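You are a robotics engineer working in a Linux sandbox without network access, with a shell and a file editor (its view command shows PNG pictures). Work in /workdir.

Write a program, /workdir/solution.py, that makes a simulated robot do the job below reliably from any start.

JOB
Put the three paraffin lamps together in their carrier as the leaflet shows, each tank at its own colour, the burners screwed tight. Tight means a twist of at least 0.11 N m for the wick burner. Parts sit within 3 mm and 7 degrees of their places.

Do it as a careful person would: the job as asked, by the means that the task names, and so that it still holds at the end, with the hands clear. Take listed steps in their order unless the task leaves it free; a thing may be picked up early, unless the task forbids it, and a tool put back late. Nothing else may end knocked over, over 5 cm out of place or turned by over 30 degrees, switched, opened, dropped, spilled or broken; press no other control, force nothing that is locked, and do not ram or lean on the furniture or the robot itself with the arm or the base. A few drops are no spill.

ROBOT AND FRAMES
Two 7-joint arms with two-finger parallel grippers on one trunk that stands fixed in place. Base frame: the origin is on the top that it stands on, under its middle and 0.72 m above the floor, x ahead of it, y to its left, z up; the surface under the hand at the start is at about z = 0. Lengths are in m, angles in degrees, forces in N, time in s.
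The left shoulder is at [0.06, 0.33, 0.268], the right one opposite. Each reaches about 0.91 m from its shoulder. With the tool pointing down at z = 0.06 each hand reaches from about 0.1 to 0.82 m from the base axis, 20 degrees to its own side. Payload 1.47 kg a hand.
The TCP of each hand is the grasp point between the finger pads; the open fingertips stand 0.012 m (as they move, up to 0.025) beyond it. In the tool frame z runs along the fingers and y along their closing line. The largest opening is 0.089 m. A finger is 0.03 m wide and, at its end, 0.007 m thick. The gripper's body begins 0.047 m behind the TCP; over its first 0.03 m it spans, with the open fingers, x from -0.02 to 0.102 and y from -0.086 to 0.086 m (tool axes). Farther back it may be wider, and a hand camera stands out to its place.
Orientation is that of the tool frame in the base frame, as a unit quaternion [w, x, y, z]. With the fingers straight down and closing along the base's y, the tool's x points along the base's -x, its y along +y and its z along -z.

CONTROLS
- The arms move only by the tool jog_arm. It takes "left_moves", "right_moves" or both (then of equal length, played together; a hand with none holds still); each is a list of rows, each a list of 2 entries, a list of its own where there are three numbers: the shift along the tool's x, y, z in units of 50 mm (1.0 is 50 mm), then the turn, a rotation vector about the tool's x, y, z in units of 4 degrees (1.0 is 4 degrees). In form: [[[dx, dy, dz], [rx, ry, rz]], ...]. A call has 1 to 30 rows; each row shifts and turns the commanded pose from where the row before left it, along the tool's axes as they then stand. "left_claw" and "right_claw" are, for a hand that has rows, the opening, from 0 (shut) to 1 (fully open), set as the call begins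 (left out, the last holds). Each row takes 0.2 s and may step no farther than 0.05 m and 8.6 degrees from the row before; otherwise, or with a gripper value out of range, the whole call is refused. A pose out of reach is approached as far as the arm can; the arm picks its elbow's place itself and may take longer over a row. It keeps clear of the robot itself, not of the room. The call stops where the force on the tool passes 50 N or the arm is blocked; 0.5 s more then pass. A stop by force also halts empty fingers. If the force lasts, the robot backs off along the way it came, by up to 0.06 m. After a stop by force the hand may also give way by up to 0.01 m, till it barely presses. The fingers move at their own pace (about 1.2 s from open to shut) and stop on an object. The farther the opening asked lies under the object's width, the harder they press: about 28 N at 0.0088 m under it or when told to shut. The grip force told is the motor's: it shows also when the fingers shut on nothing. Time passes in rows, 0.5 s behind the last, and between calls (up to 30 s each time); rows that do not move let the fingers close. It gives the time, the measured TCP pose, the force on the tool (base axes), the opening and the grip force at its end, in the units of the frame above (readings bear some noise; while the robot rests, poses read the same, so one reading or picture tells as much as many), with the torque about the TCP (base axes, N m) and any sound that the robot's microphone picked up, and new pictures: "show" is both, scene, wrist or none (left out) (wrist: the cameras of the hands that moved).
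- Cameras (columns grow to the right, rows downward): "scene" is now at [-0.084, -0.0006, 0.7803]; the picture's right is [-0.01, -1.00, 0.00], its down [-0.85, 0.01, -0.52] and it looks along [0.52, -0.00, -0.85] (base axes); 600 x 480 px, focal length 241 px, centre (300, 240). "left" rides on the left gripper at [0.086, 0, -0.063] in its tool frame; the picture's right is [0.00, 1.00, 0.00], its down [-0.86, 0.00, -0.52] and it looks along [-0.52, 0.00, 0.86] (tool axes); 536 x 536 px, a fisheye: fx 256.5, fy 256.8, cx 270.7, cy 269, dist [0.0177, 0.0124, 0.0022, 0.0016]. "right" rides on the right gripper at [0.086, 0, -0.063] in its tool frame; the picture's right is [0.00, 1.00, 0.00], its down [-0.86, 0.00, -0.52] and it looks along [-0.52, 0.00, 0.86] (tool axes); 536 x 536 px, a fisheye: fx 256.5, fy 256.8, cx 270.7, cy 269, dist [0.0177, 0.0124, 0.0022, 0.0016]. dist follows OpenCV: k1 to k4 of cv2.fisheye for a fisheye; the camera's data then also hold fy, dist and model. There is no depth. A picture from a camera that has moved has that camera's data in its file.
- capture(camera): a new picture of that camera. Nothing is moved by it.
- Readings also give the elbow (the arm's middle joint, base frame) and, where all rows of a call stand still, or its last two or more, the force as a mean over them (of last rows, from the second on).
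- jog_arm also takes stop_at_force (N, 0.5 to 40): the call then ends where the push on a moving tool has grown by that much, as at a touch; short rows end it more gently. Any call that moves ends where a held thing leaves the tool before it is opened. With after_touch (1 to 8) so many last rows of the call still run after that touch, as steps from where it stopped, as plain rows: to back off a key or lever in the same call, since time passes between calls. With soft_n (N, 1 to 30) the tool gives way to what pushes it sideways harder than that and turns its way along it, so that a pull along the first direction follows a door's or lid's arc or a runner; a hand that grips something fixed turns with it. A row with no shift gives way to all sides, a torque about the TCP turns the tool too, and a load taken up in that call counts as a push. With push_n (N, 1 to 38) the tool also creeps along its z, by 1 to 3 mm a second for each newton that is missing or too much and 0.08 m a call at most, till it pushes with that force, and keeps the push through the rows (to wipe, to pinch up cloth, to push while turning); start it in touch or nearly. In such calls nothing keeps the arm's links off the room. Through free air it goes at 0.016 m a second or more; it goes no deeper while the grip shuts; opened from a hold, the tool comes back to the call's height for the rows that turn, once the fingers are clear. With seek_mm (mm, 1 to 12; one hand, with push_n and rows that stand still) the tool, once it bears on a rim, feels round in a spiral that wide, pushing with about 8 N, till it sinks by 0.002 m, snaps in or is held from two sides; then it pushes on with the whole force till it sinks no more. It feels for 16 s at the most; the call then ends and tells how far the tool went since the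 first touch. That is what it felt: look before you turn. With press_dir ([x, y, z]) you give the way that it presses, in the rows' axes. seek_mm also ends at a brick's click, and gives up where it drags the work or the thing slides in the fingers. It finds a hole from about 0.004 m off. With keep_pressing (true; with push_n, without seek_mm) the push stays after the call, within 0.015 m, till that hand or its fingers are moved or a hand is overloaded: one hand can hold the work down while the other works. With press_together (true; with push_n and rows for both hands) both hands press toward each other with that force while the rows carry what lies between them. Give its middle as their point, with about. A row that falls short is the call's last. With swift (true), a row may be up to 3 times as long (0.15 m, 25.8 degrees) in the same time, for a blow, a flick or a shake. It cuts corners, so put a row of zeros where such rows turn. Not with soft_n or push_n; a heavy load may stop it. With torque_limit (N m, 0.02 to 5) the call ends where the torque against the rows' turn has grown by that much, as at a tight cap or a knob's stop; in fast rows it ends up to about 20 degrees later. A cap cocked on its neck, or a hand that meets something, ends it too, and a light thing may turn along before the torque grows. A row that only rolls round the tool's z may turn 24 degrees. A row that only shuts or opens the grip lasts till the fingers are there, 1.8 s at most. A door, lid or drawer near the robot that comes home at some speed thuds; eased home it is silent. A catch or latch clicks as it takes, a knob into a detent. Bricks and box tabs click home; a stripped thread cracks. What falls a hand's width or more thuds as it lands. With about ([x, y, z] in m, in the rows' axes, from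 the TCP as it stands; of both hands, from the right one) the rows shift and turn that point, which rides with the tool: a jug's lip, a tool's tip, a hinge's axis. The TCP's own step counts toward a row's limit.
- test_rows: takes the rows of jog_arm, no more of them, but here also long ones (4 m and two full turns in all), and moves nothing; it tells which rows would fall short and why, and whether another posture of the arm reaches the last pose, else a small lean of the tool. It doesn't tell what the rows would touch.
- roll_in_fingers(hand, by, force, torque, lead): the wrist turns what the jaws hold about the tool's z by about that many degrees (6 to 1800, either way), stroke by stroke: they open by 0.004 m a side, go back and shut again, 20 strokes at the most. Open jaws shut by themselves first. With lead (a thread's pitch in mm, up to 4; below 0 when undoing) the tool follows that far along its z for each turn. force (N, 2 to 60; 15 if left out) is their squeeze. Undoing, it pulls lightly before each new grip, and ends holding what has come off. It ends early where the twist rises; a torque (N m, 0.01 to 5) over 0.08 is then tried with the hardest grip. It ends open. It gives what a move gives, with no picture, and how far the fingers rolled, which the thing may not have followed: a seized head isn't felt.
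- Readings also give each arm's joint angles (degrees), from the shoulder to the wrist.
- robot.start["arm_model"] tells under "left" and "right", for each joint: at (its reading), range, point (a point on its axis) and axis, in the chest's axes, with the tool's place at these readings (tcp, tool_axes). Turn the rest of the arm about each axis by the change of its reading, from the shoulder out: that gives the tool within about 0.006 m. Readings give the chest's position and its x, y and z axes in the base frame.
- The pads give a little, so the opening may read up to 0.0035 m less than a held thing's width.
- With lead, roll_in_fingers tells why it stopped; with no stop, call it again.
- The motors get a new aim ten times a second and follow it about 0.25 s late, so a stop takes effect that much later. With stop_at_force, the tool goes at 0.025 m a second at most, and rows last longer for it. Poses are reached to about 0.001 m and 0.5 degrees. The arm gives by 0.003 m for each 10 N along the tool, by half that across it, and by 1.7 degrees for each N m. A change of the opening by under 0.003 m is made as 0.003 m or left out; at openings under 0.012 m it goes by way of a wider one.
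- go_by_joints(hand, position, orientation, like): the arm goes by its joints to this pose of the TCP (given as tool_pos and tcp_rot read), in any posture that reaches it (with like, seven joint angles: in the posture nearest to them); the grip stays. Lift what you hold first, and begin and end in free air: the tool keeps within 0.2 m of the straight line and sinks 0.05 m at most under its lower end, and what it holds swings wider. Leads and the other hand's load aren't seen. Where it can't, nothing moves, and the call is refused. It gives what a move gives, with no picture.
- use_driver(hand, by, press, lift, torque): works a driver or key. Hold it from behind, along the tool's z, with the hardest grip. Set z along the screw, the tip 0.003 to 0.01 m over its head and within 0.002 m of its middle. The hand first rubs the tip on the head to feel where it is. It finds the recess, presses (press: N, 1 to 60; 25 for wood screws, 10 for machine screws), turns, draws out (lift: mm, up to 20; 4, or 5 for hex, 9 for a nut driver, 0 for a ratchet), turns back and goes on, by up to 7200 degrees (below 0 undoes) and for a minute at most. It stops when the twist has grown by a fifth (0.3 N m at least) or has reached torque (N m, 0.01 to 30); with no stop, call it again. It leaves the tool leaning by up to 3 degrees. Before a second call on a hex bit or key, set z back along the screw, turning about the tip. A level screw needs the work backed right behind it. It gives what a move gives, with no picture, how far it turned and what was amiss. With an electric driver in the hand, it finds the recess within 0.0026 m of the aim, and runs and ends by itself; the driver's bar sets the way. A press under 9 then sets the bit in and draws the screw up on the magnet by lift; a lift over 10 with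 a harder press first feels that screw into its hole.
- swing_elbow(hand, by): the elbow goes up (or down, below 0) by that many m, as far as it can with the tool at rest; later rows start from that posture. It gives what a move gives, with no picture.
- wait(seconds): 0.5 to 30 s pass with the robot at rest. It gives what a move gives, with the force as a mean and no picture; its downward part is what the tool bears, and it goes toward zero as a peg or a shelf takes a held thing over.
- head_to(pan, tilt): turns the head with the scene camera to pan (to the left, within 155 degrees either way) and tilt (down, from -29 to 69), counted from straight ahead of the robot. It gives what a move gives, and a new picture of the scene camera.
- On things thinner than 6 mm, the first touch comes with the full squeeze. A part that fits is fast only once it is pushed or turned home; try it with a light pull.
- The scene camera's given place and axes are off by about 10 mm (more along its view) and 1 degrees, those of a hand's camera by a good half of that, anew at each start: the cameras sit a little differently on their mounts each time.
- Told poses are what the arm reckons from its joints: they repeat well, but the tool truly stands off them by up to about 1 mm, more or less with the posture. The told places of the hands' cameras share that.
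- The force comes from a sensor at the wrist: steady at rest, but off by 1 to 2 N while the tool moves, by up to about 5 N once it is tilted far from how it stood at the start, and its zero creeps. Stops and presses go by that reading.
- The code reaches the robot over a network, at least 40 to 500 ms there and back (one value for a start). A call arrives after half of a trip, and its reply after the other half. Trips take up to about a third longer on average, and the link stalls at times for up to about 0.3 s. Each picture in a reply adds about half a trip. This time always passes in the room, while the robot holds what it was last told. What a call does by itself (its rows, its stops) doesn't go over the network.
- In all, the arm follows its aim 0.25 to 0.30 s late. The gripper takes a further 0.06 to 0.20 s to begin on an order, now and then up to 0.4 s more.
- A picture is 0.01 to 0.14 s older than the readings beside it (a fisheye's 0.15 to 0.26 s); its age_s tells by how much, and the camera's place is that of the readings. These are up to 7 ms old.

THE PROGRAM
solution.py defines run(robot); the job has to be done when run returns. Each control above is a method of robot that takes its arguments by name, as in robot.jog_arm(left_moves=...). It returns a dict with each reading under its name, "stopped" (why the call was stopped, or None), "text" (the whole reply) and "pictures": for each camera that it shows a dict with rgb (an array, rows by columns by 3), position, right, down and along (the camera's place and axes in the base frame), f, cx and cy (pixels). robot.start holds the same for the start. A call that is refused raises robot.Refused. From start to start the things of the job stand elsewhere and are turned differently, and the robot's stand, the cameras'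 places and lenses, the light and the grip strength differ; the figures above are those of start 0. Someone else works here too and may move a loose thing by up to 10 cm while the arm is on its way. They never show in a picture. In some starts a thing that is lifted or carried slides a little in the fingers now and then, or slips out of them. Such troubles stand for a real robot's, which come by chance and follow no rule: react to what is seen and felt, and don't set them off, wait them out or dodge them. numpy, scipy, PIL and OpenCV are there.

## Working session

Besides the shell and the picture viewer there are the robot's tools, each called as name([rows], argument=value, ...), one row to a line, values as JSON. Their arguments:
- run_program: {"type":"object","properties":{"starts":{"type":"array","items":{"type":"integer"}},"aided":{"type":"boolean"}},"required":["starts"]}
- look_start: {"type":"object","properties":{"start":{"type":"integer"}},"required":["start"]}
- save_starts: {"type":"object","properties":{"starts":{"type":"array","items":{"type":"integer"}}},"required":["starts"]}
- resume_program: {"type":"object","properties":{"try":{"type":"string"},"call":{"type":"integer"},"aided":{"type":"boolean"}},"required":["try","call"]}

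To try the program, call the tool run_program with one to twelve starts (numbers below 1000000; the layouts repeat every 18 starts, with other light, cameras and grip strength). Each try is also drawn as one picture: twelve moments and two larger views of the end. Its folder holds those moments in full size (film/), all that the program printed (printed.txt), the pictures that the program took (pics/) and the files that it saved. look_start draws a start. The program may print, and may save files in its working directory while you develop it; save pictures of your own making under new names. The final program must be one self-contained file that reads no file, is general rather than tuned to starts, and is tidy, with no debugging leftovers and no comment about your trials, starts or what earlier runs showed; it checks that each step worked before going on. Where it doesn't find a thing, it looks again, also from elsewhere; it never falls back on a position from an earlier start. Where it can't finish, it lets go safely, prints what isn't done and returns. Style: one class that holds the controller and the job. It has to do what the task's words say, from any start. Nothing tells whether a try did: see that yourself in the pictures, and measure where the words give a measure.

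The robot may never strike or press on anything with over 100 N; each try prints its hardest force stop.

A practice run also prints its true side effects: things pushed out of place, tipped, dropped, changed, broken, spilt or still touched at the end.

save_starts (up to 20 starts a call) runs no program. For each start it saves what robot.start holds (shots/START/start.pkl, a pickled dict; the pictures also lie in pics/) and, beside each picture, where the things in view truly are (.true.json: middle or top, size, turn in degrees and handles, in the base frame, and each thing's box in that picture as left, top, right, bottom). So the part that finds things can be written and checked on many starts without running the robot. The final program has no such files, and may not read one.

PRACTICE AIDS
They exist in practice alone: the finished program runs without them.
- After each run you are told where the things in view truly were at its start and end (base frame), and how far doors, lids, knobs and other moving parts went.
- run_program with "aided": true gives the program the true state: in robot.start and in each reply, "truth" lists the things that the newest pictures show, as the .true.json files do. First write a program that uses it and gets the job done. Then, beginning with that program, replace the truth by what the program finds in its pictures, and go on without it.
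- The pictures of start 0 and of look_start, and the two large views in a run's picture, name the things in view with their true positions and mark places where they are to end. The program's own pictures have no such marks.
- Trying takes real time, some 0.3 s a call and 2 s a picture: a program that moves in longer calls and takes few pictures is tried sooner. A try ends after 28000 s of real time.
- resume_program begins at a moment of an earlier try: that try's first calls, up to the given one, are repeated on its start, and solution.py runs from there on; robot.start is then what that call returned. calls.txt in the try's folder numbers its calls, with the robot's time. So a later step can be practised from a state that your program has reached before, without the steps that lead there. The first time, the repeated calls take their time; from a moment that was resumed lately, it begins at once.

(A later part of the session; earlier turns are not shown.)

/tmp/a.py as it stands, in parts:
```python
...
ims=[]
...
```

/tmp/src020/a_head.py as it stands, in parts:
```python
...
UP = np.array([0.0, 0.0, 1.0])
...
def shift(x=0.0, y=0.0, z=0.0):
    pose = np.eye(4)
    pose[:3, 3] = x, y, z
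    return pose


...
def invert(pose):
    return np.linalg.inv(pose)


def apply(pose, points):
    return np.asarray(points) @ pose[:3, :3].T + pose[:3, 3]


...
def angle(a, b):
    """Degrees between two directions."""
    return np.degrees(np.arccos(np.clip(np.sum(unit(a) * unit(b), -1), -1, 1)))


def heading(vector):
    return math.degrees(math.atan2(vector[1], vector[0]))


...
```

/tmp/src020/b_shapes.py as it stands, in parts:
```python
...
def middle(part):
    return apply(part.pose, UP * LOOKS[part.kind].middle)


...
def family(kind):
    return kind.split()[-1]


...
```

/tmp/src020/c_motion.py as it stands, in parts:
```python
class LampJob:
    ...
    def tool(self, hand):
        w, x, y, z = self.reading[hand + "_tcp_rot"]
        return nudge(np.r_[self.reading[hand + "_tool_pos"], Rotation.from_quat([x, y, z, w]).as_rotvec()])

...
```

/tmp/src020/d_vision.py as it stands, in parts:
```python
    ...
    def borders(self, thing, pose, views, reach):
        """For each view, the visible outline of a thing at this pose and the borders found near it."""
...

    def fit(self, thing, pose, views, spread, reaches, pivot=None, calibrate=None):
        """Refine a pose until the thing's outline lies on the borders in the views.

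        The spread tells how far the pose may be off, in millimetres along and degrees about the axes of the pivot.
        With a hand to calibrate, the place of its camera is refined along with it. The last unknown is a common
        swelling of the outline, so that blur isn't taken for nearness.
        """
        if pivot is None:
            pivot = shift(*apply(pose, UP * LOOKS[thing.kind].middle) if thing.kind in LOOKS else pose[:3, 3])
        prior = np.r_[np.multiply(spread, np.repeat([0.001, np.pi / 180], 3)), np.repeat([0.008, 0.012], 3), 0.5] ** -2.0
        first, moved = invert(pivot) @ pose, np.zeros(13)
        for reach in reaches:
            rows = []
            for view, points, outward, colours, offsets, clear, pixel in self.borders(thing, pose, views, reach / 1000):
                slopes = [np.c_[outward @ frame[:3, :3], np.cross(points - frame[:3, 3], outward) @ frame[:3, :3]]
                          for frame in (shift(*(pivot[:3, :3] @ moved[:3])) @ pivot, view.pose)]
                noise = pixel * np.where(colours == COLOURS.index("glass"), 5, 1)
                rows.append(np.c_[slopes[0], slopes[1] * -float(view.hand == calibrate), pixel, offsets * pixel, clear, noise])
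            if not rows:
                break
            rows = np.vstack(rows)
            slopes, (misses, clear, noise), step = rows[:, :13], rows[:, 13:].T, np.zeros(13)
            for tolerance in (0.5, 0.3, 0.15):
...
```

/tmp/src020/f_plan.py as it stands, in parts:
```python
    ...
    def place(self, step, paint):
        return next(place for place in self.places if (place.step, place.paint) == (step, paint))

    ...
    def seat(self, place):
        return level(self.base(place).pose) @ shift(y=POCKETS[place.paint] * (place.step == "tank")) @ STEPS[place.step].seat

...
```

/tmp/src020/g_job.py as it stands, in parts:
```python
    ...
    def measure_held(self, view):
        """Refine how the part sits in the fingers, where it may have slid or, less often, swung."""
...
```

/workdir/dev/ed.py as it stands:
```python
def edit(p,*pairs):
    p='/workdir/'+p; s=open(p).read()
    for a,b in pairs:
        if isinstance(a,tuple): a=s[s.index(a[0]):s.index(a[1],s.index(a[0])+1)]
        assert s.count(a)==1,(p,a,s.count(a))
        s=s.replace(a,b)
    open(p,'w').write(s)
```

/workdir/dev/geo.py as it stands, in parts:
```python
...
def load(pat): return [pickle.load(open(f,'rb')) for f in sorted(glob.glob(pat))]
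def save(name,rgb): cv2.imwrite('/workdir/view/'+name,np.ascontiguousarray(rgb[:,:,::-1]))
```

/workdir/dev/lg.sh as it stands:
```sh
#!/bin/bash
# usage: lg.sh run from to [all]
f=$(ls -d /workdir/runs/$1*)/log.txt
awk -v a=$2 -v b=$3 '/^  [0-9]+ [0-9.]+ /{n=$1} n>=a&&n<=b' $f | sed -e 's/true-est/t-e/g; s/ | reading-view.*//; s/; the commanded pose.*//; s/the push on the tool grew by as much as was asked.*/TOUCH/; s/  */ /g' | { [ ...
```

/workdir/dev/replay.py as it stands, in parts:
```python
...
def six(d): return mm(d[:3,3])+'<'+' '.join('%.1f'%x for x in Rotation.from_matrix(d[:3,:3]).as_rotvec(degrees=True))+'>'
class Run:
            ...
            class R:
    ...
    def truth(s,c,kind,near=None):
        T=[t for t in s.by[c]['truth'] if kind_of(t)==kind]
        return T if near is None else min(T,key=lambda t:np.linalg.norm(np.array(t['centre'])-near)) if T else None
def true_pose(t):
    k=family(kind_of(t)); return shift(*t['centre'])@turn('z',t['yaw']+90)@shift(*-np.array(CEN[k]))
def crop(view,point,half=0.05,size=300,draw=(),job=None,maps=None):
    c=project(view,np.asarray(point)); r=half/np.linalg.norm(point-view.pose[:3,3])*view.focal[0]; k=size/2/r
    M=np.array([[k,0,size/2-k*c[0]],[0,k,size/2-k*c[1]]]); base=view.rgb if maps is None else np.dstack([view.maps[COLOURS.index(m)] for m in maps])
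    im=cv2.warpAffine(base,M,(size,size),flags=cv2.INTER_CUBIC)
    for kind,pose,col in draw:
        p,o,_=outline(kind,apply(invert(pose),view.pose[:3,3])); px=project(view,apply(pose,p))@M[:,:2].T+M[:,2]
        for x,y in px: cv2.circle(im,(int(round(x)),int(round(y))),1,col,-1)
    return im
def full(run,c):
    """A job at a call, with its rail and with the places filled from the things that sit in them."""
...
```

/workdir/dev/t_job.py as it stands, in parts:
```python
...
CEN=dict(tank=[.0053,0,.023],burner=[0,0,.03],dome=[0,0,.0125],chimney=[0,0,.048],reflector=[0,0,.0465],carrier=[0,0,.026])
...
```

View /workdir/view/a.png

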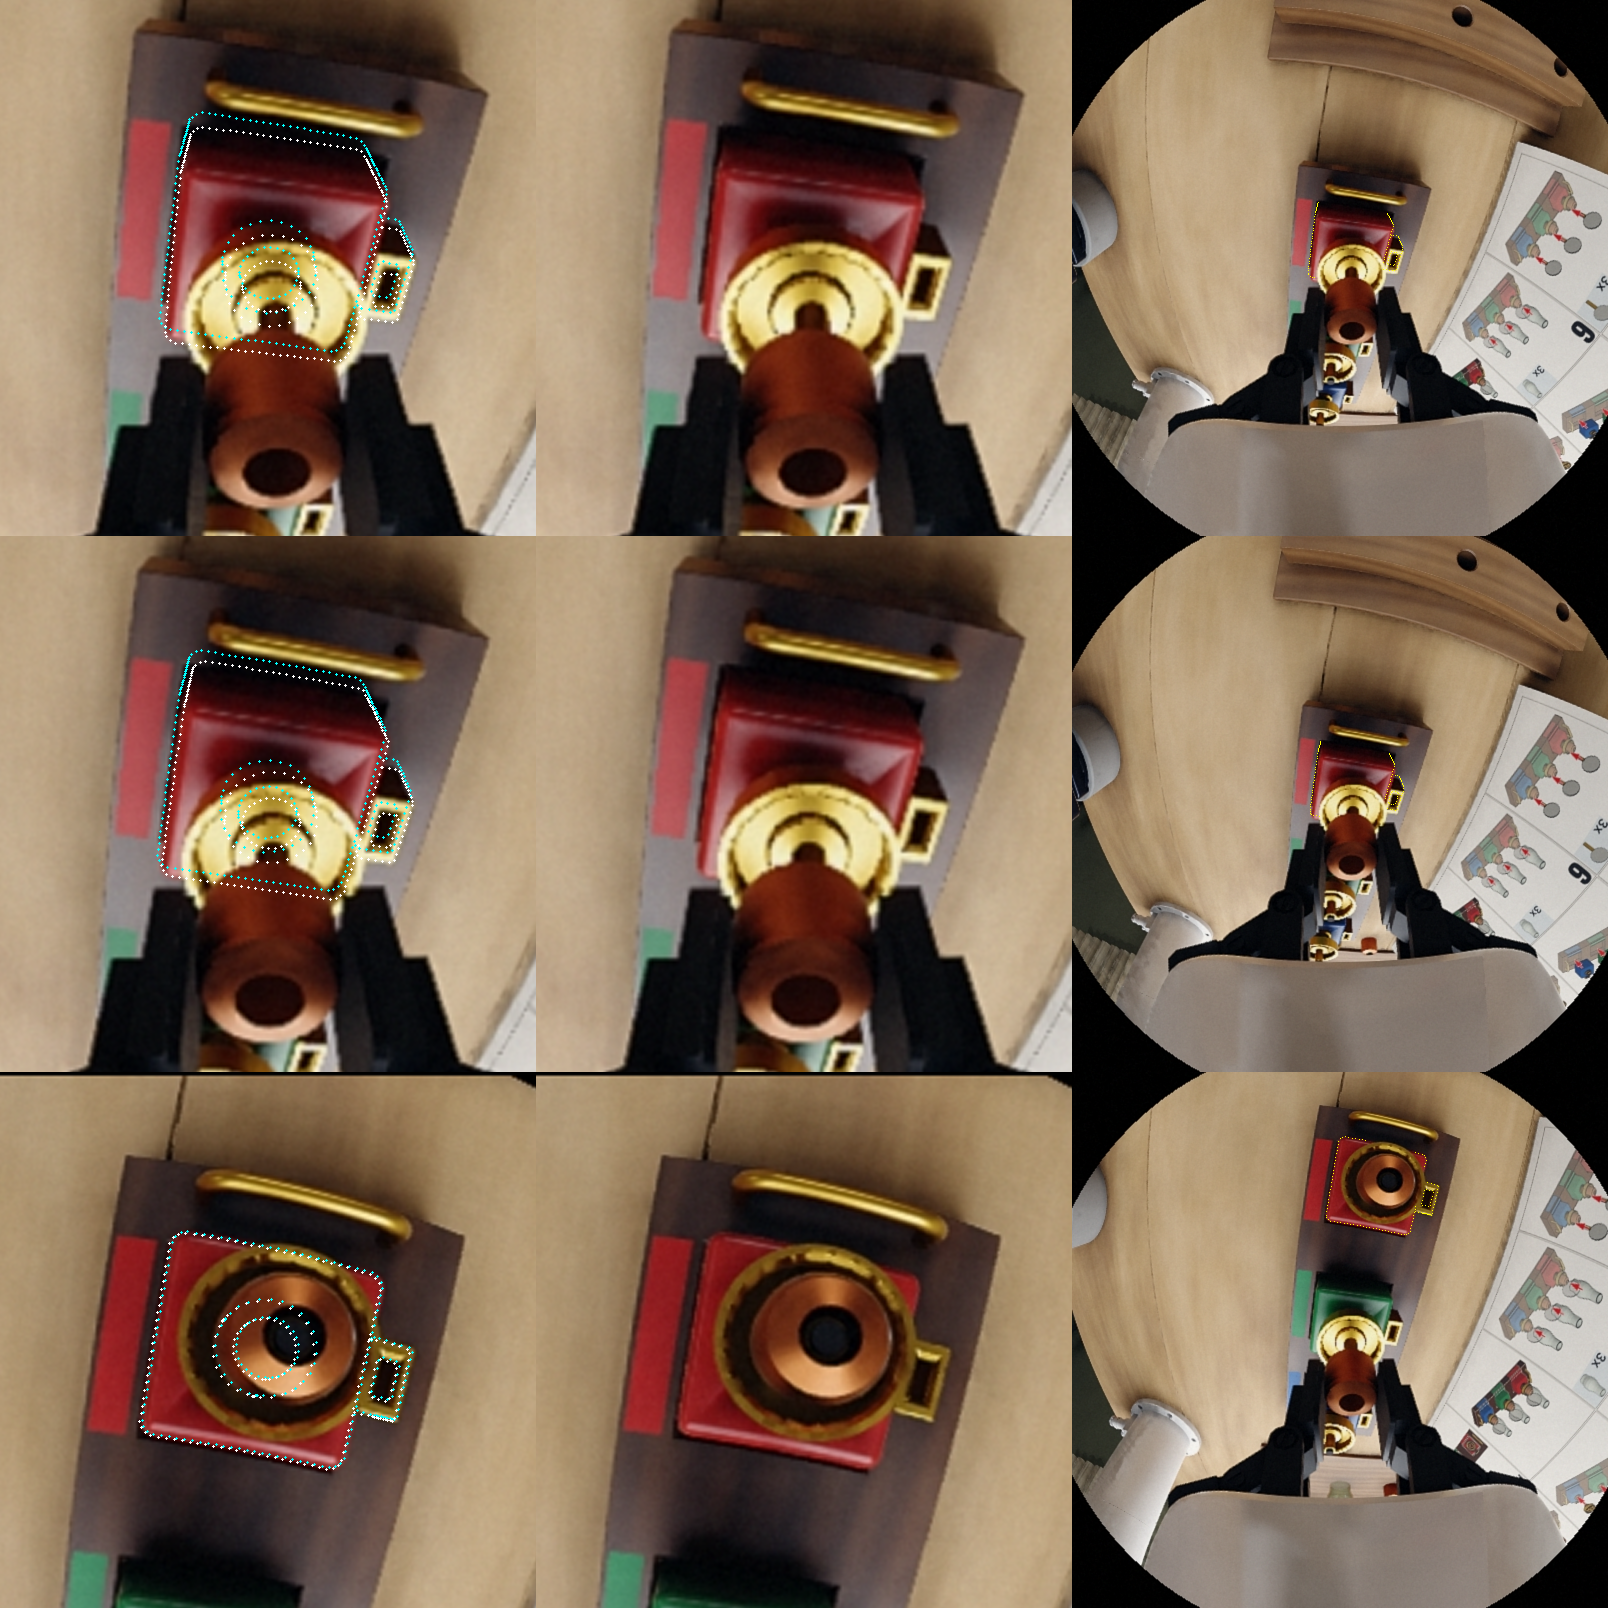

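```bash
cd /workdir; export OMP_NUM_THREADS=1 OPENBLAS_NUM_THREADS=1; ls runs | tr '\n' ' ' | tail -c 900; echo; python3 - <<'EOF'
exec(open('dev/ed.py').read())
edit('src/d_vision.py',
("def fit(self, thing, pose, views, spread, reaches, pivot=None, calibrate=None):","def fit(self, thing, pose, views, spread, reaches, pivot=None, calibrate=None, riders=()):"),
("""            for view, points, outward, colours, offsets, clear, pixel in self.borders(thing, pose, views, reach / 1000):
""","""            group = [(thing, pose)] + [(rider, pose @ invert(thing.pose) @ rider.pose) for rider in riders]
            for view, points, outward, colours, offsets, clear, pixel in itertools.chain(
                    *[self.borders(*member, views, reach / 1000) for member in group]):
"""))
EOF
cat > /tmp/c3.py <<'EOF'
exec(open('/workdir/dev/replay.py').read())
import pickle
half=int(sys.argv[1]); out=[]
names=sorted(os.path.basename(p) for p in glob.glob('/workdir/runs/0[12][078]_start*') if os.path.exists(p+'/p0005.png') or glob.glob(p+'/p00*.png'))
for name in names[half::2]:
    try: R=Run(name)
    except Exception as e: continue
    last=-9
    for a in R.snaps:
        c=a['call']
        if 'insert' not in a['stack'] or not a['truth']: continue
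        again=c-last<=5; last=c
        if again: continue
        j=full(R,c); part=j.held[a['hand']]
        if part is None or family(part.kind)=='tank': continue
        v=R.view(c); part.pose=v.tool@part.grip
        pl=min((p for p in j.places if p.step==part.kind and j.place('tank',p.paint).part),key=lambda p:np.linalg.norm((j.seat(p)-part.pose)[:2,3]))
        base=j.base(pl); t=R.truth(c,base.kind)
        if not t: continue
        T=true_pose(t[0]); row=dict(name=name,call=c,kind=part.kind,hand=a['hand'],paint=pl.paint)
        on=lambda *steps:[p.part for p in j.places if p.paint==pl.paint and p.step in steps and p.part]
        def err(P): return ((P[:3,3]-T[:3,3])@v.tool[:3,:2])*1e3
        row['prior']=err(base.pose); P0=base.pose
        tanks=[p.part for p in j.places if p.step=='tank' and p.part and p.part is not base]
        for tag,riders in (('tank',[]),('+b',on('burner')),('+bd',on('burner','dome')),('+bc',on('burner')+[j.carrier]),('+bt',on('burner')+tanks),('+bdt',on('burner','dome')+tanks)):
            P=j.fit(base,P0,[v],[2,2,0.05,0.01,0.01,1],(5,3,2,1.5,1,1),riders=riders); row[tag]=err(P)
            for _ in range(2): P=j.fit(base,P,[v],[2,2,0.05,0.01,0.01,1],(5,3,2,1.5,1,1),riders=riders)
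            row[tag+'3']=err(P)
        out.append(row)
pickle.dump(out,open(f'/tmp/c3_{half}.pkl','wb'))
EOF
cat > /tmp/c3s.py <<'EOF'
import pickle,numpy as np
L=sum((pickle.load(open(f'/tmp/c3_{h}.pkl','rb')) for h in (0,1)),[])
tags=[k for k in L[0] if k not in('name','call','kind','hand','paint')]
for kind in ('burner','dome','reflector','chimney'):
    M=[r for r in L if r['kind']==kind]; print(kind,len(M))
    for t in tags:
        E=np.array([r[t] for r in M]); n=np.linalg.norm(E,axis=1)
        print('   %-7s mean %5.2f %5.2f  sd %.2f %.2f  p90 %.2f max %.2f'%(t,*E.mean(0),*E.std(0),np.percentile(n,90),n.max()))
EOF
(python3 /tmp/c3.py 0 & python3 /tmp/c3.py 1; wait) 2>&1 | tail; python3 /tmp/c3s.py
```

```text
011_start21 011_start23 011_start24 011_start26 011_start27 011_start28 011_start30 011_start31 011_start33 011_start35 012_start0 013_start36 013_start37 013_start38 013_start39 013_start40 013_start43 013_start44 013_start47 013_start49 013_start50 013_start51 013_start52 014_start39 015_start39 016_start56 016_start57 016_start59 016_start60 016_start61 016_start62 016_start63 016_start64 016_start65 016_start66 016_start68 016_start71 017_start44 017_start57 017_start60 017_start61 017_start62 017_start64 017_start66 017_start69 017_start71 017_start77 017_start81 017_start85 018_start103 018_start72 018_start73 018_start75 018_start78 018_start79 018_start82 018_start84 018_start87 018_start88 018_start89 018_start99 019_start87 020_start108 020_start110 020_start112 020_start113 020_start115 020_start116 020_start117 020_start119 020_start122 020_start123 020_start124 020_start125 
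burner 72
   prior   mean  0.07  0.26  sd 0.58 0.79  p90 1.36 max 3.25
   tank    mean  0.31  0.15  sd 0.59 0.52  p90 1.28 max 1.99
   tank3   mean  0.37  0.14  sd 0.70 0.54  p90 1.50 max 2.31
   +b      mean  0.31  0.15  sd 0.59 0.52  p90 1.28 max 1.99
   +b3     mean  0.37  0.14  sd 0.70 0.54  p90 1.50 max 2.31
   +bd     mean  0.31  0.15  sd 0.59 0.52  p90 1.28 max 1.99
   +bd3    mean  0.37  0.14  sd 0.70 0.54  p90 1.50 max 2.31
   +bc     mean  0.16  0.14  sd 0.59 0.54  p90 1.19 max 1.72
   +bc3    mean  0.18  0.14  sd 0.64 0.54  p90 1.25 max 1.78
   +bt     mean  0.20  0.20  sd 0.62 0.57  p90 1.40 max 1.94
   +bt3    mean  0.25  0.19  sd 0.68 0.59  p90 1.49 max 1.99
   +bdt    mean  0.20  0.20  sd 0.62 0.57  p90 1.40 max 1.94
   +bdt3   mean  0.25  0.19  sd 0.68 0.59  p90 1.49 max 1.99
dome 117
   prior   mean  0.37 -0.16  sd 1.06 0.77  p90 2.23 max 3.57
   tank    mean  0.52 -0.42  sd 1.06 0.68  p90 2.33 max 3.96
   tank3   mean  0.72 -0.45  sd 1.25 0.73  p90 3.01 max 4.24
   +b      mean  0.16 -0.33  sd 1.00 0.67  p90 1.90 max 3.67
   +b3     mean  0.10 -0.34  sd 1.05 0.72  p90 2.01 max 3.96
   +bd     mean  0.17 -0.33  sd 1.00 0.67  p90 1.90 max 3.67
   +bd3    mean  0.12 -0.34  sd 1.06 0.72  p90 2.01 max 3.96
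   +bc     mean  0.25 -0.29  sd 1.16 0.89  p90 2.33 max 3.94
   +bc3    mean  0.26 -0.29  sd 1.26 0.97  p90 2.66 max 4.20
   +bt     mean -0.06 -0.33  sd 0.94 0.69  p90 1.70 max 3.48
   +bt3    mean -0.14 -0.36  sd 0.97 0.71  p90 1.88 max 3.36
   +bdt    mean -0.04 -0.33  sd 0.95 0.69  p90 1.70 max 3.48
   +bdt3   mean -0.12 -0.35  sd 0.99 0.71  p90 1.88 max 3.36
reflector 63
   prior   mean -0.19  0.05  sd 0.90 0.86  p90 1.85 max 2.96
   tank    mean  0.02  0.01  sd 0.89 0.91  p90 1.90 max 2.98
   tank3   mean  0.20  0.01  sd 1.00 0.93  p90 2.07 max 3.21
   +b      mean -0.42  0.02  sd 0.80 0.92  p90 1.87 max 2.65
   +b3     mean -0.58  0.03  sd 0.85 0.95  p90 1.97 max 2.93
   +bd     mean -0.43  0.05  sd 0.93 0.96  p90 2.01 max 2.76
   +bd3    mean -0.47  0.05  sd 0.96 0.97  p90 2.03 max 2.84
   +bc     mean -0.36  0.17  sd 1.04 1.14  p90 2.41 max 3.71
   +bc3    mean -0.42  0.17  sd 1.08 1.16  p90 2.41 max 3.78
   +bt     mean -0.45  0.05  sd 0.91 0.92  p90 2.04 max 2.99
   +bt3    mean -0.58  0.06  sd 0.94 0.95  p90 2.11 max 3.19
   +bdt    mean -0.43  0.06  sd 0.93 0.96  p90 2.05 max 2.95
   +bdt3   mean -0.46  0.06  sd 0.94 0.98  p90 2.13 max 3.01
chimney 64
   prior   mean -0.33  0.12  sd 0.85 0.92  p90 1.79 max 2.51
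   tank    mean -0.18 -0.03  sd 0.94 0.89  p90 1.87 max 2.71
   tank3   mean -0.06 -0.10  sd 1.24 1.02  p90 2.53 max 3.24
   +b      mean -0.67 -0.10  sd 0.99 0.91  p90 2.27 max 2.90
   +b3     mean -1.23 -0.13  sd 1.42 0.99  p90 3.41 max 4.84
   +bd     mean -0.67 -0.05  sd 0.99 0.91  p90 2.26 max 3.00
   +bd3    mean -1.19 -0.07  sd 1.45 0.96  p90 3.29 max 4.77
   +bc     mean -0.82  0.19  sd 1.32 1.19  p90 2.97 max 3.76
   +bc3    mean -1.03  0.21  sd 1.49 1.22  p90 3.28 max 5.13
   +bt     mean -0.60 -0.05  sd 1.00 0.89  p90 2.13 max 3.64
   +bt3    mean -0.79 -0.11  sd 1.17 0.94  p90 2.57 max 3.99
   +bdt    mean -0.59 -0.03  sd 1.01 0.89  p90 2.15 max 3.63
   +bdt3   mean -0.78 -0.08  sd 1.20 0.92  p90 2.58 max 3.91
```

```bash
cd /workdir; export OMP_NUM_THREADS=1 OPENBLAS_NUM_THREADS=1; python3 - <<'EOF'
s=open('/tmp/c3.py').read()
s=s.replace("        out.append(row)","""        th=R.truth(c,part.kind,middle(part))
        if th is None: continue
        cen=CEN[part.kind]
        row['_kin']=(apply(part.pose,cen)-th['centre'])@v.tool[:3,:3]*1e3
        j.measure_held(v)
        row['_held']=(apply(part.pose,cen)-th['centre'])@v.tool[:3,:3]*1e3
        row['_yaw']=heading(v.tool[:3,0]); row['_pitch']=angle(v.tool[:3,2],-UP)
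        out.append(row)""")
open('/tmp/c3.py','w').write(s)
EOF
cat > /tmp/c3s.py <<'EOF'
import pickle,numpy as np
L=sum((pickle.load(open(f'/tmp/c3_{h}.pkl','rb')) for h in (0,1)),[])
tags=[k for k in L[0] if k not in('name','call','kind','hand','paint') and k[0]!='_']
for kind in ('burner','dome','reflector','chimney'):
    M=[r for r in L if r['kind']==kind and r['_pitch']<5]; print(kind,len(M))
    for t in ('_kin','_held'):
        E=np.array([r[t] for r in M]); print('   ',t,E.mean(0).round(2),E.std(0).round(2))
    for t in tags:
        E=np.array([r[t]-r['_held'][:2] for r in M]); n=np.linalg.norm(E,axis=1)
        print('   %-7s mean %5.2f %5.2f  sd %.2f %.2f  p90 %.2f max %.2f'%(t,*E.mean(0),*E.std(0),np.percentile(n,90),n.max()))
EOF
(python3 /tmp/c3.py 0 & python3 /tmp/c3.py 1; wait) 2>&1 | tail; python3 /tmp/c3s.py
```

```text
burner 41
    _kin [-0.29  0.14  0.05] [0.79 0.49 1.1 ]
    _held [-0.47  0.19  0.18] [0.69 0.49 0.7 ]
   prior   mean  0.58  0.17  sd 0.94 0.79  p90 1.98 max 3.06
   tank    mean  0.77 -0.06  sd 0.86 0.51  p90 1.87 max 3.28
   tank3   mean  0.84 -0.07  sd 0.91 0.55  p90 2.02 max 3.40
   +b      mean  0.77 -0.06  sd 0.86 0.51  p90 1.87 max 3.28
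   +b3     mean  0.84 -0.07  sd 0.91 0.55  p90 2.02 max 3.40
   +bd     mean  0.77 -0.06  sd 0.86 0.51  p90 1.87 max 3.28
   +bd3    mean  0.84 -0.07  sd 0.91 0.55  p90 2.02 max 3.40
   +bc     mean  0.60 -0.09  sd 0.84 0.48  p90 1.64 max 3.06
   +bc3    mean  0.62 -0.10  sd 0.86 0.49  p90 1.69 max 3.06
   +bt     mean  0.69 -0.01  sd 0.91 0.48  p90 1.84 max 3.25
   +bt3    mean  0.75 -0.03  sd 0.93 0.49  p90 1.78 max 3.26
   +bdt    mean  0.69 -0.01  sd 0.91 0.48  p90 1.84 max 3.25
   +bdt3   mean  0.75 -0.03  sd 0.93 0.49  p90 1.78 max 3.26
dome 110
    _kin [-0.   -0.26  0.46] [1.39 0.59 0.84]
    _held [-0.27 -0.25 -0.  ] [0.86 0.59 0.64]
   prior   mean  0.64  0.09  sd 1.08 0.89  p90 2.40 max 3.52
   tank    mean  0.82 -0.17  sd 1.00 0.54  p90 2.22 max 3.89
   tank3   mean  1.04 -0.21  sd 1.10 0.55  p90 2.68 max 4.06
   +b      mean  0.43 -0.08  sd 0.93 0.51  p90 1.81 max 3.40
   +b3     mean  0.38 -0.10  sd 0.93 0.54  p90 1.93 max 3.48
   +bd     mean  0.45 -0.08  sd 0.92 0.51  p90 1.81 max 3.40
   +bd3    mean  0.40 -0.10  sd 0.92 0.54  p90 1.93 max 3.48
   +bc     mean  0.53 -0.04  sd 1.03 0.69  p90 2.05 max 3.46
   +bc3    mean  0.55 -0.04  sd 1.08 0.76  p90 2.48 max 3.81
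   +bt     mean  0.19 -0.09  sd 0.99 0.56  p90 1.60 max 3.55
   +bt3    mean  0.11 -0.12  sd 1.02 0.53  p90 1.73 max 3.68
   +bdt    mean  0.21 -0.09  sd 0.99 0.56  p90 1.63 max 3.55
   +bdt3   mean  0.14 -0.11  sd 1.02 0.53  p90 1.75 max 3.68
reflector 51
    _kin [-0.06  0.25 -0.17] [1.3  0.76 1.96]
    _held [-0.06  0.25 -0.17] [1.3  0.76 1.96]
   prior   mean -0.26 -0.09  sd 1.26 0.58  p90 2.25 max 3.57
   tank    mean -0.01 -0.18  sd 1.18 0.47  p90 1.91 max 3.74
   tank3   mean  0.20 -0.18  sd 1.20 0.49  p90 1.85 max 3.68
   +b      mean -0.46 -0.16  sd 1.15 0.48  p90 2.44 max 3.25
   +b3     mean -0.60 -0.16  sd 1.16 0.51  p90 2.41 max 3.01
   +bd     mean -0.50 -0.12  sd 1.23 0.55  p90 2.40 max 3.28
   +bd3    mean -0.54 -0.12  sd 1.25 0.57  p90 2.42 max 3.26
   +bc     mean -0.41  0.02  sd 1.19 0.65  p90 2.16 max 3.72
   +bc3    mean -0.45  0.02  sd 1.21 0.67  p90 2.14 max 3.82
   +bt     mean -0.52 -0.13  sd 1.23 0.48  p90 2.39 max 3.51
   +bt3    mean -0.64 -0.12  sd 1.14 0.49  p90 2.28 max 3.90
   +bdt    mean -0.52 -0.10  sd 1.22 0.56  p90 2.37 max 3.26
   +bdt3   mean -0.56 -0.11  sd 1.24 0.57  p90 2.38 max 3.22
chimney 56
    _kin [-0.48  0.08  0.45] [1.32 0.84 0.8 ]
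    _held [-0.22  0.09 -0.04] [1.05 0.84 0.65]
   prior   mean -0.13  0.06  sd 0.91 0.74  p90 1.80 max 3.05
   tank    mean  0.02 -0.11  sd 0.97 0.71  p90 1.69 max 3.23
   tank3   mean  0.16 -0.19  sd 1.21 0.88  p90 2.24 max 3.49
   +b      mean -0.47 -0.18  sd 0.97 0.67  p90 1.83 max 2.59
   +b3     mean -1.00 -0.21  sd 1.32 0.74  p90 2.63 max 3.55
   +bd     mean -0.47 -0.13  sd 0.99 0.68  p90 1.82 max 2.61
   +bd3    mean -0.95 -0.17  sd 1.38 0.73  p90 2.63 max 3.48
   +bc     mean -0.67  0.13  sd 1.13 0.83  p90 2.33 max 3.14
   +bc3    mean -0.89  0.16  sd 1.29 0.85  p90 2.60 max 4.48
   +bt     mean -0.40 -0.12  sd 0.93 0.64  p90 1.75 max 2.66
   +bt3    mean -0.56 -0.19  sd 0.99 0.72  p90 1.85 max 2.74
   +bdt    mean -0.39 -0.10  sd 0.94 0.64  p90 1.72 max 2.66
   +bdt3   mean -0.54 -0.15  sd 1.03 0.68  p90 2.02 max 2.67
```

```bash
cd /workdir; for k in dome chimney reflector; do echo $k; grep -h "^LOWER $k" runs/01[678]_*/log.txt runs/020_*/log.txt | awk '{printf "%d\n", ($4<0?$4-0.5:$4+0.5)}' | sort -n | uniq -c | awk '{printf "%s:%s ",$2,$1}'; echo; done; for k in dome chimney reflector tank burner; do echo -n "$k bumps per success: "; for f in runs/01[78]_*/log.txt runs/020_*/log.txt; do awk -v k=$k '$1=="**"&&$2=="rim"&&$4==k{n++} /^INSTALL/{if(last==k) print n; n=0; last=$(NF-1)} END{if(last==k) print n}' $f; done | sort -n | uniq -c | awk '{printf "%s:%s ",$2,$1}'; echo; done; grep -h "CONFIRM.*False" runs/01[678]_*/log.txt runs/020_*/log.txt | cut -c1-200; W=190 bash dev/lg.sh 020_start115 303 1200 | grep -v "^BASE\|^HELD\|^PLAN\|^IDENT\|^\*\* rim" | cut -c1-130 | head -70
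```

```text
dome
-1:4 0:40 1:53 2:17 3:14 4:5 5:9 6:34 7:4 8:3 9:14 10:23 11:4 17:1 18:4 19:5 20:17 21:21 22:49 23:71 24:24 25:4 28:1 
chimney
-2:1 -1:5 0:14 1:55 2:18 3:3 4:1 6:4 7:7 8:12 9:4 15:1 18:21 19:39 20:9 23:2 
reflector
0:80 2:1 3:1 5:3 6:1 7:1 8:1 14:1 15:1 16:2 18:2 21:1 24:2 
dome bumps per success: 0:101 1:2 3:2 6:14 7:1 12:1 18:10 
chimney bumps per success: 0:46 1:16 2:6 3:2 4:1 5:3 
reflector bumps per success: 0:60 1:1 2:1 3:1 
tank bumps per success: 0:86 1:1 
burner bumps per success: 0:77 
LOWER dome gap 3.4 off [0.8 0.6] t-e [-0.1 1.4 -1.9] tilt 6/0.4 yaw 102/10.5
CONFIRM red dome True [-0.6 -1.4 0.0]<0.0 -0.0 100.0> like 0.41 t-e [-0.6 -2.7 0.5] tilt 0/0.0 yaw 102/-89.8
INSTALL green dome 894.5
GRASP True 0.0264 [0.2 0.0 0.1]<0.0 0.1 0.0> t-e [0.1 -0.8 -0.6] tilt 0/0.1 yaw 80/-90.1
LOWER dome gap 6.4 off [-0.4 0.3] t-e [-0.5 1.4 -1.9] tilt 0/0.6 yaw 117/-50.3
LOWER dome gap 6.3 off [0.3 0.9] t-e [-0.5 1.0 -1.8] tilt 1/0.3 yaw 117/-50.7
LOWER dome gap 6.0 off [0.7 -0.7] t-e [-0.9 1.4 -1.5] tilt 1/0.4 yaw 116/-50.7
LOWER dome gap 6.1 off [0.3 0.5] t-e [-0.4 2.0 -1.6] tilt 1/0.3 yaw 116/-50.8
LOWER dome gap 9.5 off [-0.1 0.2] t-e [-1.0 1.2 -2.0] tilt 1/0.2 yaw 117/-50.2
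LOWER dome gap 5.6 off [0.6 0.0] t-e [-1.1 1.7 -2.1] tilt 2/0.3 yaw 117/-50.2
LOWER dome gap 2.3 off [-0.2 -0.3] t-e [1.0 2.2 -1.7] tilt 1/0.0 yaw 77/-90.1
INSTALL green dome 974.8
GRASP True 0.0259 [0.3 0.0 -0.1]<0.0 -0.0 -0.0> t-e [0.4 -0.3 -0.5] tilt 0/0.1 yaw -126/-89.9
LOWER dome gap 20.2 off [1.1 0.3] t-e [-1.0 1.6 -1.7] tilt 0/0.1 yaw -66/-30.2
LOWER dome gap 5.5 off [0.7 -0.0] t-e [-1.0 2.0 -1.0] tilt 0/0.1 yaw -66/-30.2
LOWER dome gap 9.8 off [0.7 0.3] t-e [-0.6 2.4 -1.3] tilt 0/0.2 yaw -66/-30.0
LOWER dome gap 20.2 off [0.8 -0.2] t-e [-1.1 1.5 -1.7] tilt 1/0.5 yaw -66/-30.2
LOWER dome gap 6.1 off [-0.0 0.6] t-e [-1.1 1.4 -1.6] tilt 0/0.2 yaw -66/-30.2
LOWER dome gap 20.2 off [0.4 -0.6] t-e [-1.4 2.3 -1.7] tilt 1/0.3 yaw -66/-30.2
LOWER dome gap 2.4 off [0.2 -0.4] t-e [1.1 1.7 -1.9] tilt 0/0.2 yaw -125/-90.0
INSTALL green dome 1049.6
GRASP True 0.0259 [0.4 0.0 0.3]<0.0 -0.2 0.0> t-e [-0.5 -0.5 -0.6] tilt 0/0.0 yaw 76/-89.8
LOWER dome gap 10.3 off [-0.0 0.9] t-e [-1.1 1.3 -1.9] tilt 0/0.2 yaw 116/-50.2
LOWER dome gap 6.3 off [0.6 0.2] t-e [-1.0 2.0 -1.8] tilt 0/0.5 yaw 116/-49.7
LOWER dome gap 21.1 off [0.9 0.1] t-e [-1.5 1.7 -1.6] tilt 1/0.4 yaw 116/-50.2
LOWER dome gap 6.3 off [0.2 0.1] t-e [-1.6 1.7 -1.8] tilt 0/0.1 yaw 116/-49.7
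LOWER dome gap 20.5 off [0.4 0.5] t-e [-1.3 1.8 -2.0] tilt 0/0.1 yaw 116/-50.2
LOWER dome gap 19.8 off [0.2 -0.4] t-e [-1.6 1.5 -2.3] tilt 1/0.1 yaw 116/-50.2
LOWER dome gap 2.5 off [0.2 -0.0] t-e [-0.0 1.9 -1.8] tilt 0/0.0 yaw 76/-90.4
INSTALL green dome 1122.3
GRASP True 0.0259 [0.1 0.0 -0.7]<0.0 -0.1 -0.0> t-e [-0.1 -0.9 -0.5] tilt 0/0.0 yaw -125/-90.0
LOWER dome gap 8.6 off [0.9 0.5] t-e [-0.9 1.9 -2.1] tilt 1/0.3 yaw -65/-30.1
LOWER dome gap 9.3 off [0.3 -0.5] t-e [-0.5 2.1 -1.9] tilt 0/0.2 yaw -65/-30.2
LOWER dome gap 6.3 off [0.1 0.4] t-e [-0.5 1.8 -1.8] tilt 0/0.1 yaw -65/-30.2
LOWER dome gap 6.3 off [-0.4 0.4] t-e [-0.9 1.3 -1.8] tilt 0/0.2 yaw -65/-30.1
LOWER dome gap 6.2 off [0.2 -0.8] t-e [-1.2 1.9 -1.7] tilt 0/0.3 yaw -65/-30.1
LOWER dome gap 6.1 off [-0.2 0.3] t-e [-1.1 2.0 -1.6] tilt 0/0.1 yaw -65/-30.2
LOWER dome gap 2.4 off [-0.4 0.3] t-e [1.4 1.7 -1.9] tilt 0/0.1 yaw -125/-89.8
INSTALL green dome 1207.2
GRASP True 0.0259 [-0.7 0.0 -0.3]<-0.0 -0.1 0.0> t-e [-0.5 -0.6 -0.4] tilt 0/0.4 yaw 76/-89.9
LOWER dome gap 9.5 off [0.2 -0.2] t-e [-1.2 1.0 -2.0] tilt 0/0.2 yaw 115/-50.0
LOWER dome gap 6.2 off [0.4 -0.5] t-e [-0.7 1.5 -1.7] tilt 1/0.3 yaw 115/-50.1
LOWER dome gap 6.2 off [-0.5 0.5] t-e [-1.2 1.5 -1.7] tilt 1/0.3 yaw 115/-50.0
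LOWER dome gap 10.6 off [0.6 -0.0] t-e [-1.0 1.4 -2.1] tilt 1/0.3 yaw 115/-50.0
LOWER dome gap 6.1 off [0.2 0.4] t-e [-0.4 2.0 -1.6] tilt 1/0.1 yaw 115/-50.2
LOWER dome gap 9.9 off [0.8 0.1] t-e [-0.7 1.2 -2.4] tilt 1/0.0 yaw 115/-50.2
LOWER dome gap 0.8 off [0.2 0.1] t-e [1.3 2.6 -0.4] tilt 0/0.1 yaw 75/-90.4
INSTALL green dome 1288.9
GRASP True 0.0259 [0.4 0.0 0.2]<0.0 -0.1 -0.0> t-e [0.3 -0.8 -0.4] tilt 0/0.2 yaw -124/-89.5
LOWER dome gap 10.1 off [0.1 -0.3] t-e [-0.7 1.9 -1.6] tilt 0/0.2 yaw -65/-29.8
LOWER dome gap 5.0 off [0.2 -0.3] t-e [-1.3 2.5 -0.5] tilt 0/0.3 yaw -65/-29.9
LOWER dome gap 22.7 off [0.3 -0.2] t-e [-0.8 2.7 -1.2] tilt 1/0.5 yaw -65/-29.9
LOWER dome gap 10.0 off [-0.4 0.8] t-e [-0.5 2.0 -1.5] tilt 0/0.2 yaw -65/-29.9
LOWER dome gap 8.9 off [-0.1 0.5] t-e [-1.3 2.0 -1.5] tilt 0/0.3 yaw -65/-29.9
LOWER dome gap 21.0 off [0.3 0.0] t-e [-1.2 2.2 -1.5] tilt 0/0.3 yaw -65/-29.9
LOWER dome gap 1.2 off [0.5 -0.4] t-e [0.9 2.6 -0.7] tilt 0/0.1 yaw -125/-90.0
INSTALL green dome 1367.2
GRASP True 0.0259 [-0.4 0.0 0.4]<0.0 0.1 0.0> t-e [-0.5 -1.0 -0.6] tilt 0/0.1 yaw 75/-90.3
LOWER dome gap 8.7 off [-0.1 -0.3] t-e [-0.9 1.4 -2.2] tilt 0/0.5 yaw 115/-50.2
LOWER dome gap 9.5 off [0.4 0.3] t-e [-1.7 1.4 -2.0] tilt 0/0.2 yaw 115/-49.4
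LOWER dome gap 6.3 off [0.5 -0.6] t-e [-1.6 1.9 -1.8] tilt 0/0.3 yaw 115/-50.0
LOWER dome gap 6.4 off [0.5 -0.0] t-e [-0.3 2.0 -1.9] tilt 0/0.2 yaw 115/-50.0
LOWER dome gap 10.2 off [-0.2 0.3] t-e [-0.9 2.0 -1.7] tilt 0/0.3 yaw 115/-50.0
LOWER dome gap 6.5 off [0.1 0.3] t-e [-1.3 1.6 -2.0] tilt 0/0.1 yaw 115/-49.9
LOWER dome gap 2.5 off [-0.0 0.2] t-e [0.3 2.2 -1.9] tilt 0/0.1 yaw 75/-89.9
INSTALL green dome 1447.6
GRASP True 0.0269 [0.2 0.0 0.3]<0.0 -0.0 0.0> t-e [0.2 -0.7 -0.4] tilt 0/0.1 yaw -125/-90.0
LOWER dome gap 6.1 off [-0.1 0.4] t-e [-0.6 2.1 -1.6] tilt 0/0.1 yaw -65/-30.3
LOWER dome gap 5.8 off [0.4 0.6] t-e [-0.3 2.0 -1.3] tilt 0/0.1 yaw -65/-30.3
LOWER dome gap 4.9 off [-0.0 -0.3] t-e [-0.4 1.8 -2.4] tilt 1/0.3 yaw -65/-30.5
```

```bash
cd /workdir; export OMP_NUM_THREADS=1 OPENBLAS_NUM_THREADS=1; W=260 bash dev/lg.sh 020_start115 193 209 all; cat > /tmp/c4.py <<'EOF'
exec(open('/workdir/dev/replay.py').read())
R=Run('020_start115'); ims=[]
for c in (201,205,213):
    j=full(R,c); v=R.view(c); part=j.held['right']; part.pose=v.tool@part.grip
    t=R.truth(c,'dome',middle(part)); print(c,t['centre'],t['size'],'est',apply(part.pose,CEN['dome']).round(4),'tool',v.tool[:3].round(3).tolist(), 'reading-view',six(invert(v.tool)@j.tool('right')))
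    P0=part.pose; j.measure_held(v); print('  after',apply(part.pose,CEN['dome']).round(4), R.truth(c,'red tank')[0]['centre'],[t['centre'] for t in R.truth(c,'burner')])
    T=shift(*t['centre'])@shift(z=-.0125)
    ims.append(np.vstack([crop(v,middle(part),0.03,536,[('dome',part.pose,(0,255,255)),('dome',T,(255,255,255))]),crop(v,middle(part),0.03,536,maps=('copper','brass','black'))]))
save('a.png',np.hstack(ims))
EOF
python3 /tmp/c4.py
```

```text
 193 680.2 go_b r [0.3967, -0.2783, 0.1246] [37, -18, -29, 151, -12, 45, 33] w 0.0888 F [-0.5, -0.5, -0.3] 
 194 682.6 go_b r [0.3949, -0.2845, 0.1549] [35, -22, -27, 150, -13, 51, -42] w 0.0888 F [-0.2, -0.3, -0.1] 
 195 683.7 go_b r [0.3947, -0.2843, 0.0948] [36, -13, -29, 154, -11, 38, -44] w 0.0888 F [-0.5, -0.2, 0.0] 
 196 685.4 jog_ r [0.3948, -0.2844, 0.0949] [36, -13, -29, 154, -11, 38, -44] w 0.0367 F [-0.2, 0.1, -0.2] {'show': 'wrist', 'right_claw': 0.415} 
IDENT dome 0.75 t-e [0.1 -0.3 0.6] tilt 0/0.0 yaw 83/-90.0
PLAN dome [ 0.395 -0.285 0.012] tilt 0 ('right', 'pitch', 0, 'cost 4.7', True, 'w27') cpu 0.1
 197 689.0 jog_ r [0.3948, -0.2854, 0.0347] [38, -1, -30, 156, -1, 24, -52] w 0.0367 F [-0.3, 0.0, -0.4] {'stop_at_force': 8} 
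 198 690.5 jog_ r [0.3949, -0.2854, 0.0349] [38, -1, -30, 156, -1, 24, -52] w 0.0269 F [-0.2, 0.0, -0.2] {'right_claw': 0.0} 
GRASP True 0.0269 [0.6 0.0 -0.3]<-0.0 -0.0 0.0> t-e [-0.2 -0.1 -0.6] tilt 0/0.0 yaw 83/-89.9
 199 692.2 jog_ r [0.3947, -0.2853, 0.153] [34, -22, -26, 150, -12, 51, -43] w 0.0269 F [0.1, 0.0, -0.5] 
 200 694.5 go_b r [0.306, 0.01, 0.1478] [57, -3, -3, 135, 0, 48, -45] w 0.0269 F [-0.2, 0.0, -0.5] 
 201 696.1 jog_ r [0.3042, 0.0118, 0.1479] [57, -3, -2, 135, 0, 48, -45] w 0.0269 F [0.0, -0.4, -0.1] {'show': 'wrist', 'right_claw': 0.0} 
BASE red tank True [-0.8 1.0 0.0]<0.0 0.0 0.1> like 0.38 t-e [1.7 -2.2 -0.0] tilt 0/0.0 yaw -89/-90.5
HELD dome prior: t-e [-2.7 0.4 -1.3] tilt 0/0.1 yaw 122/-50.6 | moved [-1.9 0.0 -2.2] foot [-1.9 0.0 -2.2] like 0.46 swung 0.0
 202 697.4 jog_ r [0.3048, 0.0143, 0.1329] [57, -1, -2, 135, 0, 46, -45] w 0.0269 F [-0.4, -0.1, -0.4] 
 203 701.5 jog_ r [0.3037, 0.0145, 0.1133] [57, 1, -2, 137, 0, 42, -46] w 0.0269 F [-0.1, -0.4, -0.5] {'stop_at_force': 4} stopped in row 17 (right hand): the force on the tool changed by as much as was asked
LOWER dome gap 9.4 off [-0.1 0.2] t-e [-0.9 1.7 -2.0] tilt 1/0.4 yaw 123/-50.0
** rim 203 dome 9
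 204 702.6 jog_ r [0.3031, 0.0151, 0.1412] [57, -2, -2, 135, 0, 47, -45] w 0.0269 F [-0.2, 0.5, -0.5] 
 205 703.6 jog_ r [0.3032, 0.0147, 0.1409] [57, -2, -2, 135, 0, 47, -45] w 0.0269 F [0.0, -0.1, -0.5] {'show': 'wrist', 'right_claw': 0.0} 
BASE red tank True [0.3 0.6 0.0]<0.0 0.0 0.1> like 0.44 t-e [1.4 -2.7 -0.0] tilt 0/0.0 yaw -89/-90.4
HELD dome prior: t-e [-0.7 -0.6 0.9] tilt 1/0.4 yaw 123/-50.2 | moved [-0.0 0.0 -0.2] foot [-0.0 0.0 -0.2] like 0.48 swung 0.0
 206 704.7 jog_ r [0.3031, 0.0157, 0.1325] [57, -1, -2, 135, 0, 46, -44] w 0.0269 F [-0.1, 0.0, -0.4] 
 207 709.1 jog_ r [0.3044, 0.0154, 0.1131] [56, 1, -2, 136, 0, 43, -44] w 0.0269 F [0.0, -0.4, -0.1] {'stop_at_force': 4} stopped in row 19 (right hand): the force on the tool changed by as much as was asked
LOWER dome gap 9.5 off [1.0 -0.2] t-e [-0.7 1.9 -2.0] tilt 3/0.1 yaw 122/-50.6
** rim 207 dome 9
 208 710.2 jog_ r [0.3044, 0.0154, 0.1411] [56, -2, -1, 134, 0, 48, -45] w 0.0269 F [-0.1, 0.0, -0.5] 
 209 711.1 jog_ r [0.3044, 0.0155, 0.1408] [56, -2, -1, 134, 0, 48, -45] w 0.0269 F [-0.1, 0.0, -0.6] {'show': 'wrist', 'right_claw': 0.0} 
BASE red tank True [0.2 0.3 0.0]<0.0 0.0 0.1> like 0.46 t-e [1.2 -3.0 -0.0] tilt 0/0.0 yaw -89/-90.3
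HELD dome prior: t-e [-0.4 0.3 1.0] tilt 3/0.3 yaw 122/-50.7 | moved [0.2 0.0 -0.7] foot [0.2 0.0 -0.7] like 0.46 swung 0.0
201 [0.304, 0.012, 0.125] [0.027, 0.027, 0.025] est [0.3032 0.0146 0.1237] tool [[-0.163, 0.987, 0.002, 0.303], [0.987, 0.163, -0.001, 0.014], [-0.001, 0.002, -1.0, 0.146]] reading-view [-2.3 0.6 -1.6]<0.1 -0.0 -0.0>
  after [0.3035 0.0127 0.1259] [0.311, 0.011, 0.037] [[0.306, -0.085, 0.063], [0.306, -0.181, 0.063], [0.306, 0.011, 0.063]]
205 [0.302, 0.015, 0.118] [0.027, 0.027, 0.025] est [0.3024 0.0158 0.1189] tool [[-0.171, 0.985, -0.001, 0.302], [0.985, 0.171, 0.007, 0.017], [0.007, 0.0, -1.0, 0.139]] reading-view [-2.4 0.6 -1.7]<0.1 -0.0 -0.1>
  after [0.3025 0.0158 0.1191] [0.311, 0.011, 0.037] [[0.306, -0.085, 0.063], [0.306, -0.181, 0.063], [0.306, 0.011, 0.063]]
213 [0.304, 0.014, 0.117] [0.027, 0.027, 0.025] est [0.3036 0.0148 0.1188] tool [[-0.163, 0.987, 0.003, 0.303], [0.987, 0.163, 0.001, 0.016], [0.001, 0.003, -1.0, 0.138]] reading-view [-2.3 0.7 -1.4]<0.0 -0.1 -0.0>
  after [0.3036 0.0149 0.1184] [0.311, 0.011, 0.037] [[0.306, -0.085, 0.063], [0.306, -0.181, 0.063], [0.306, 0.011, 0.063]]
```

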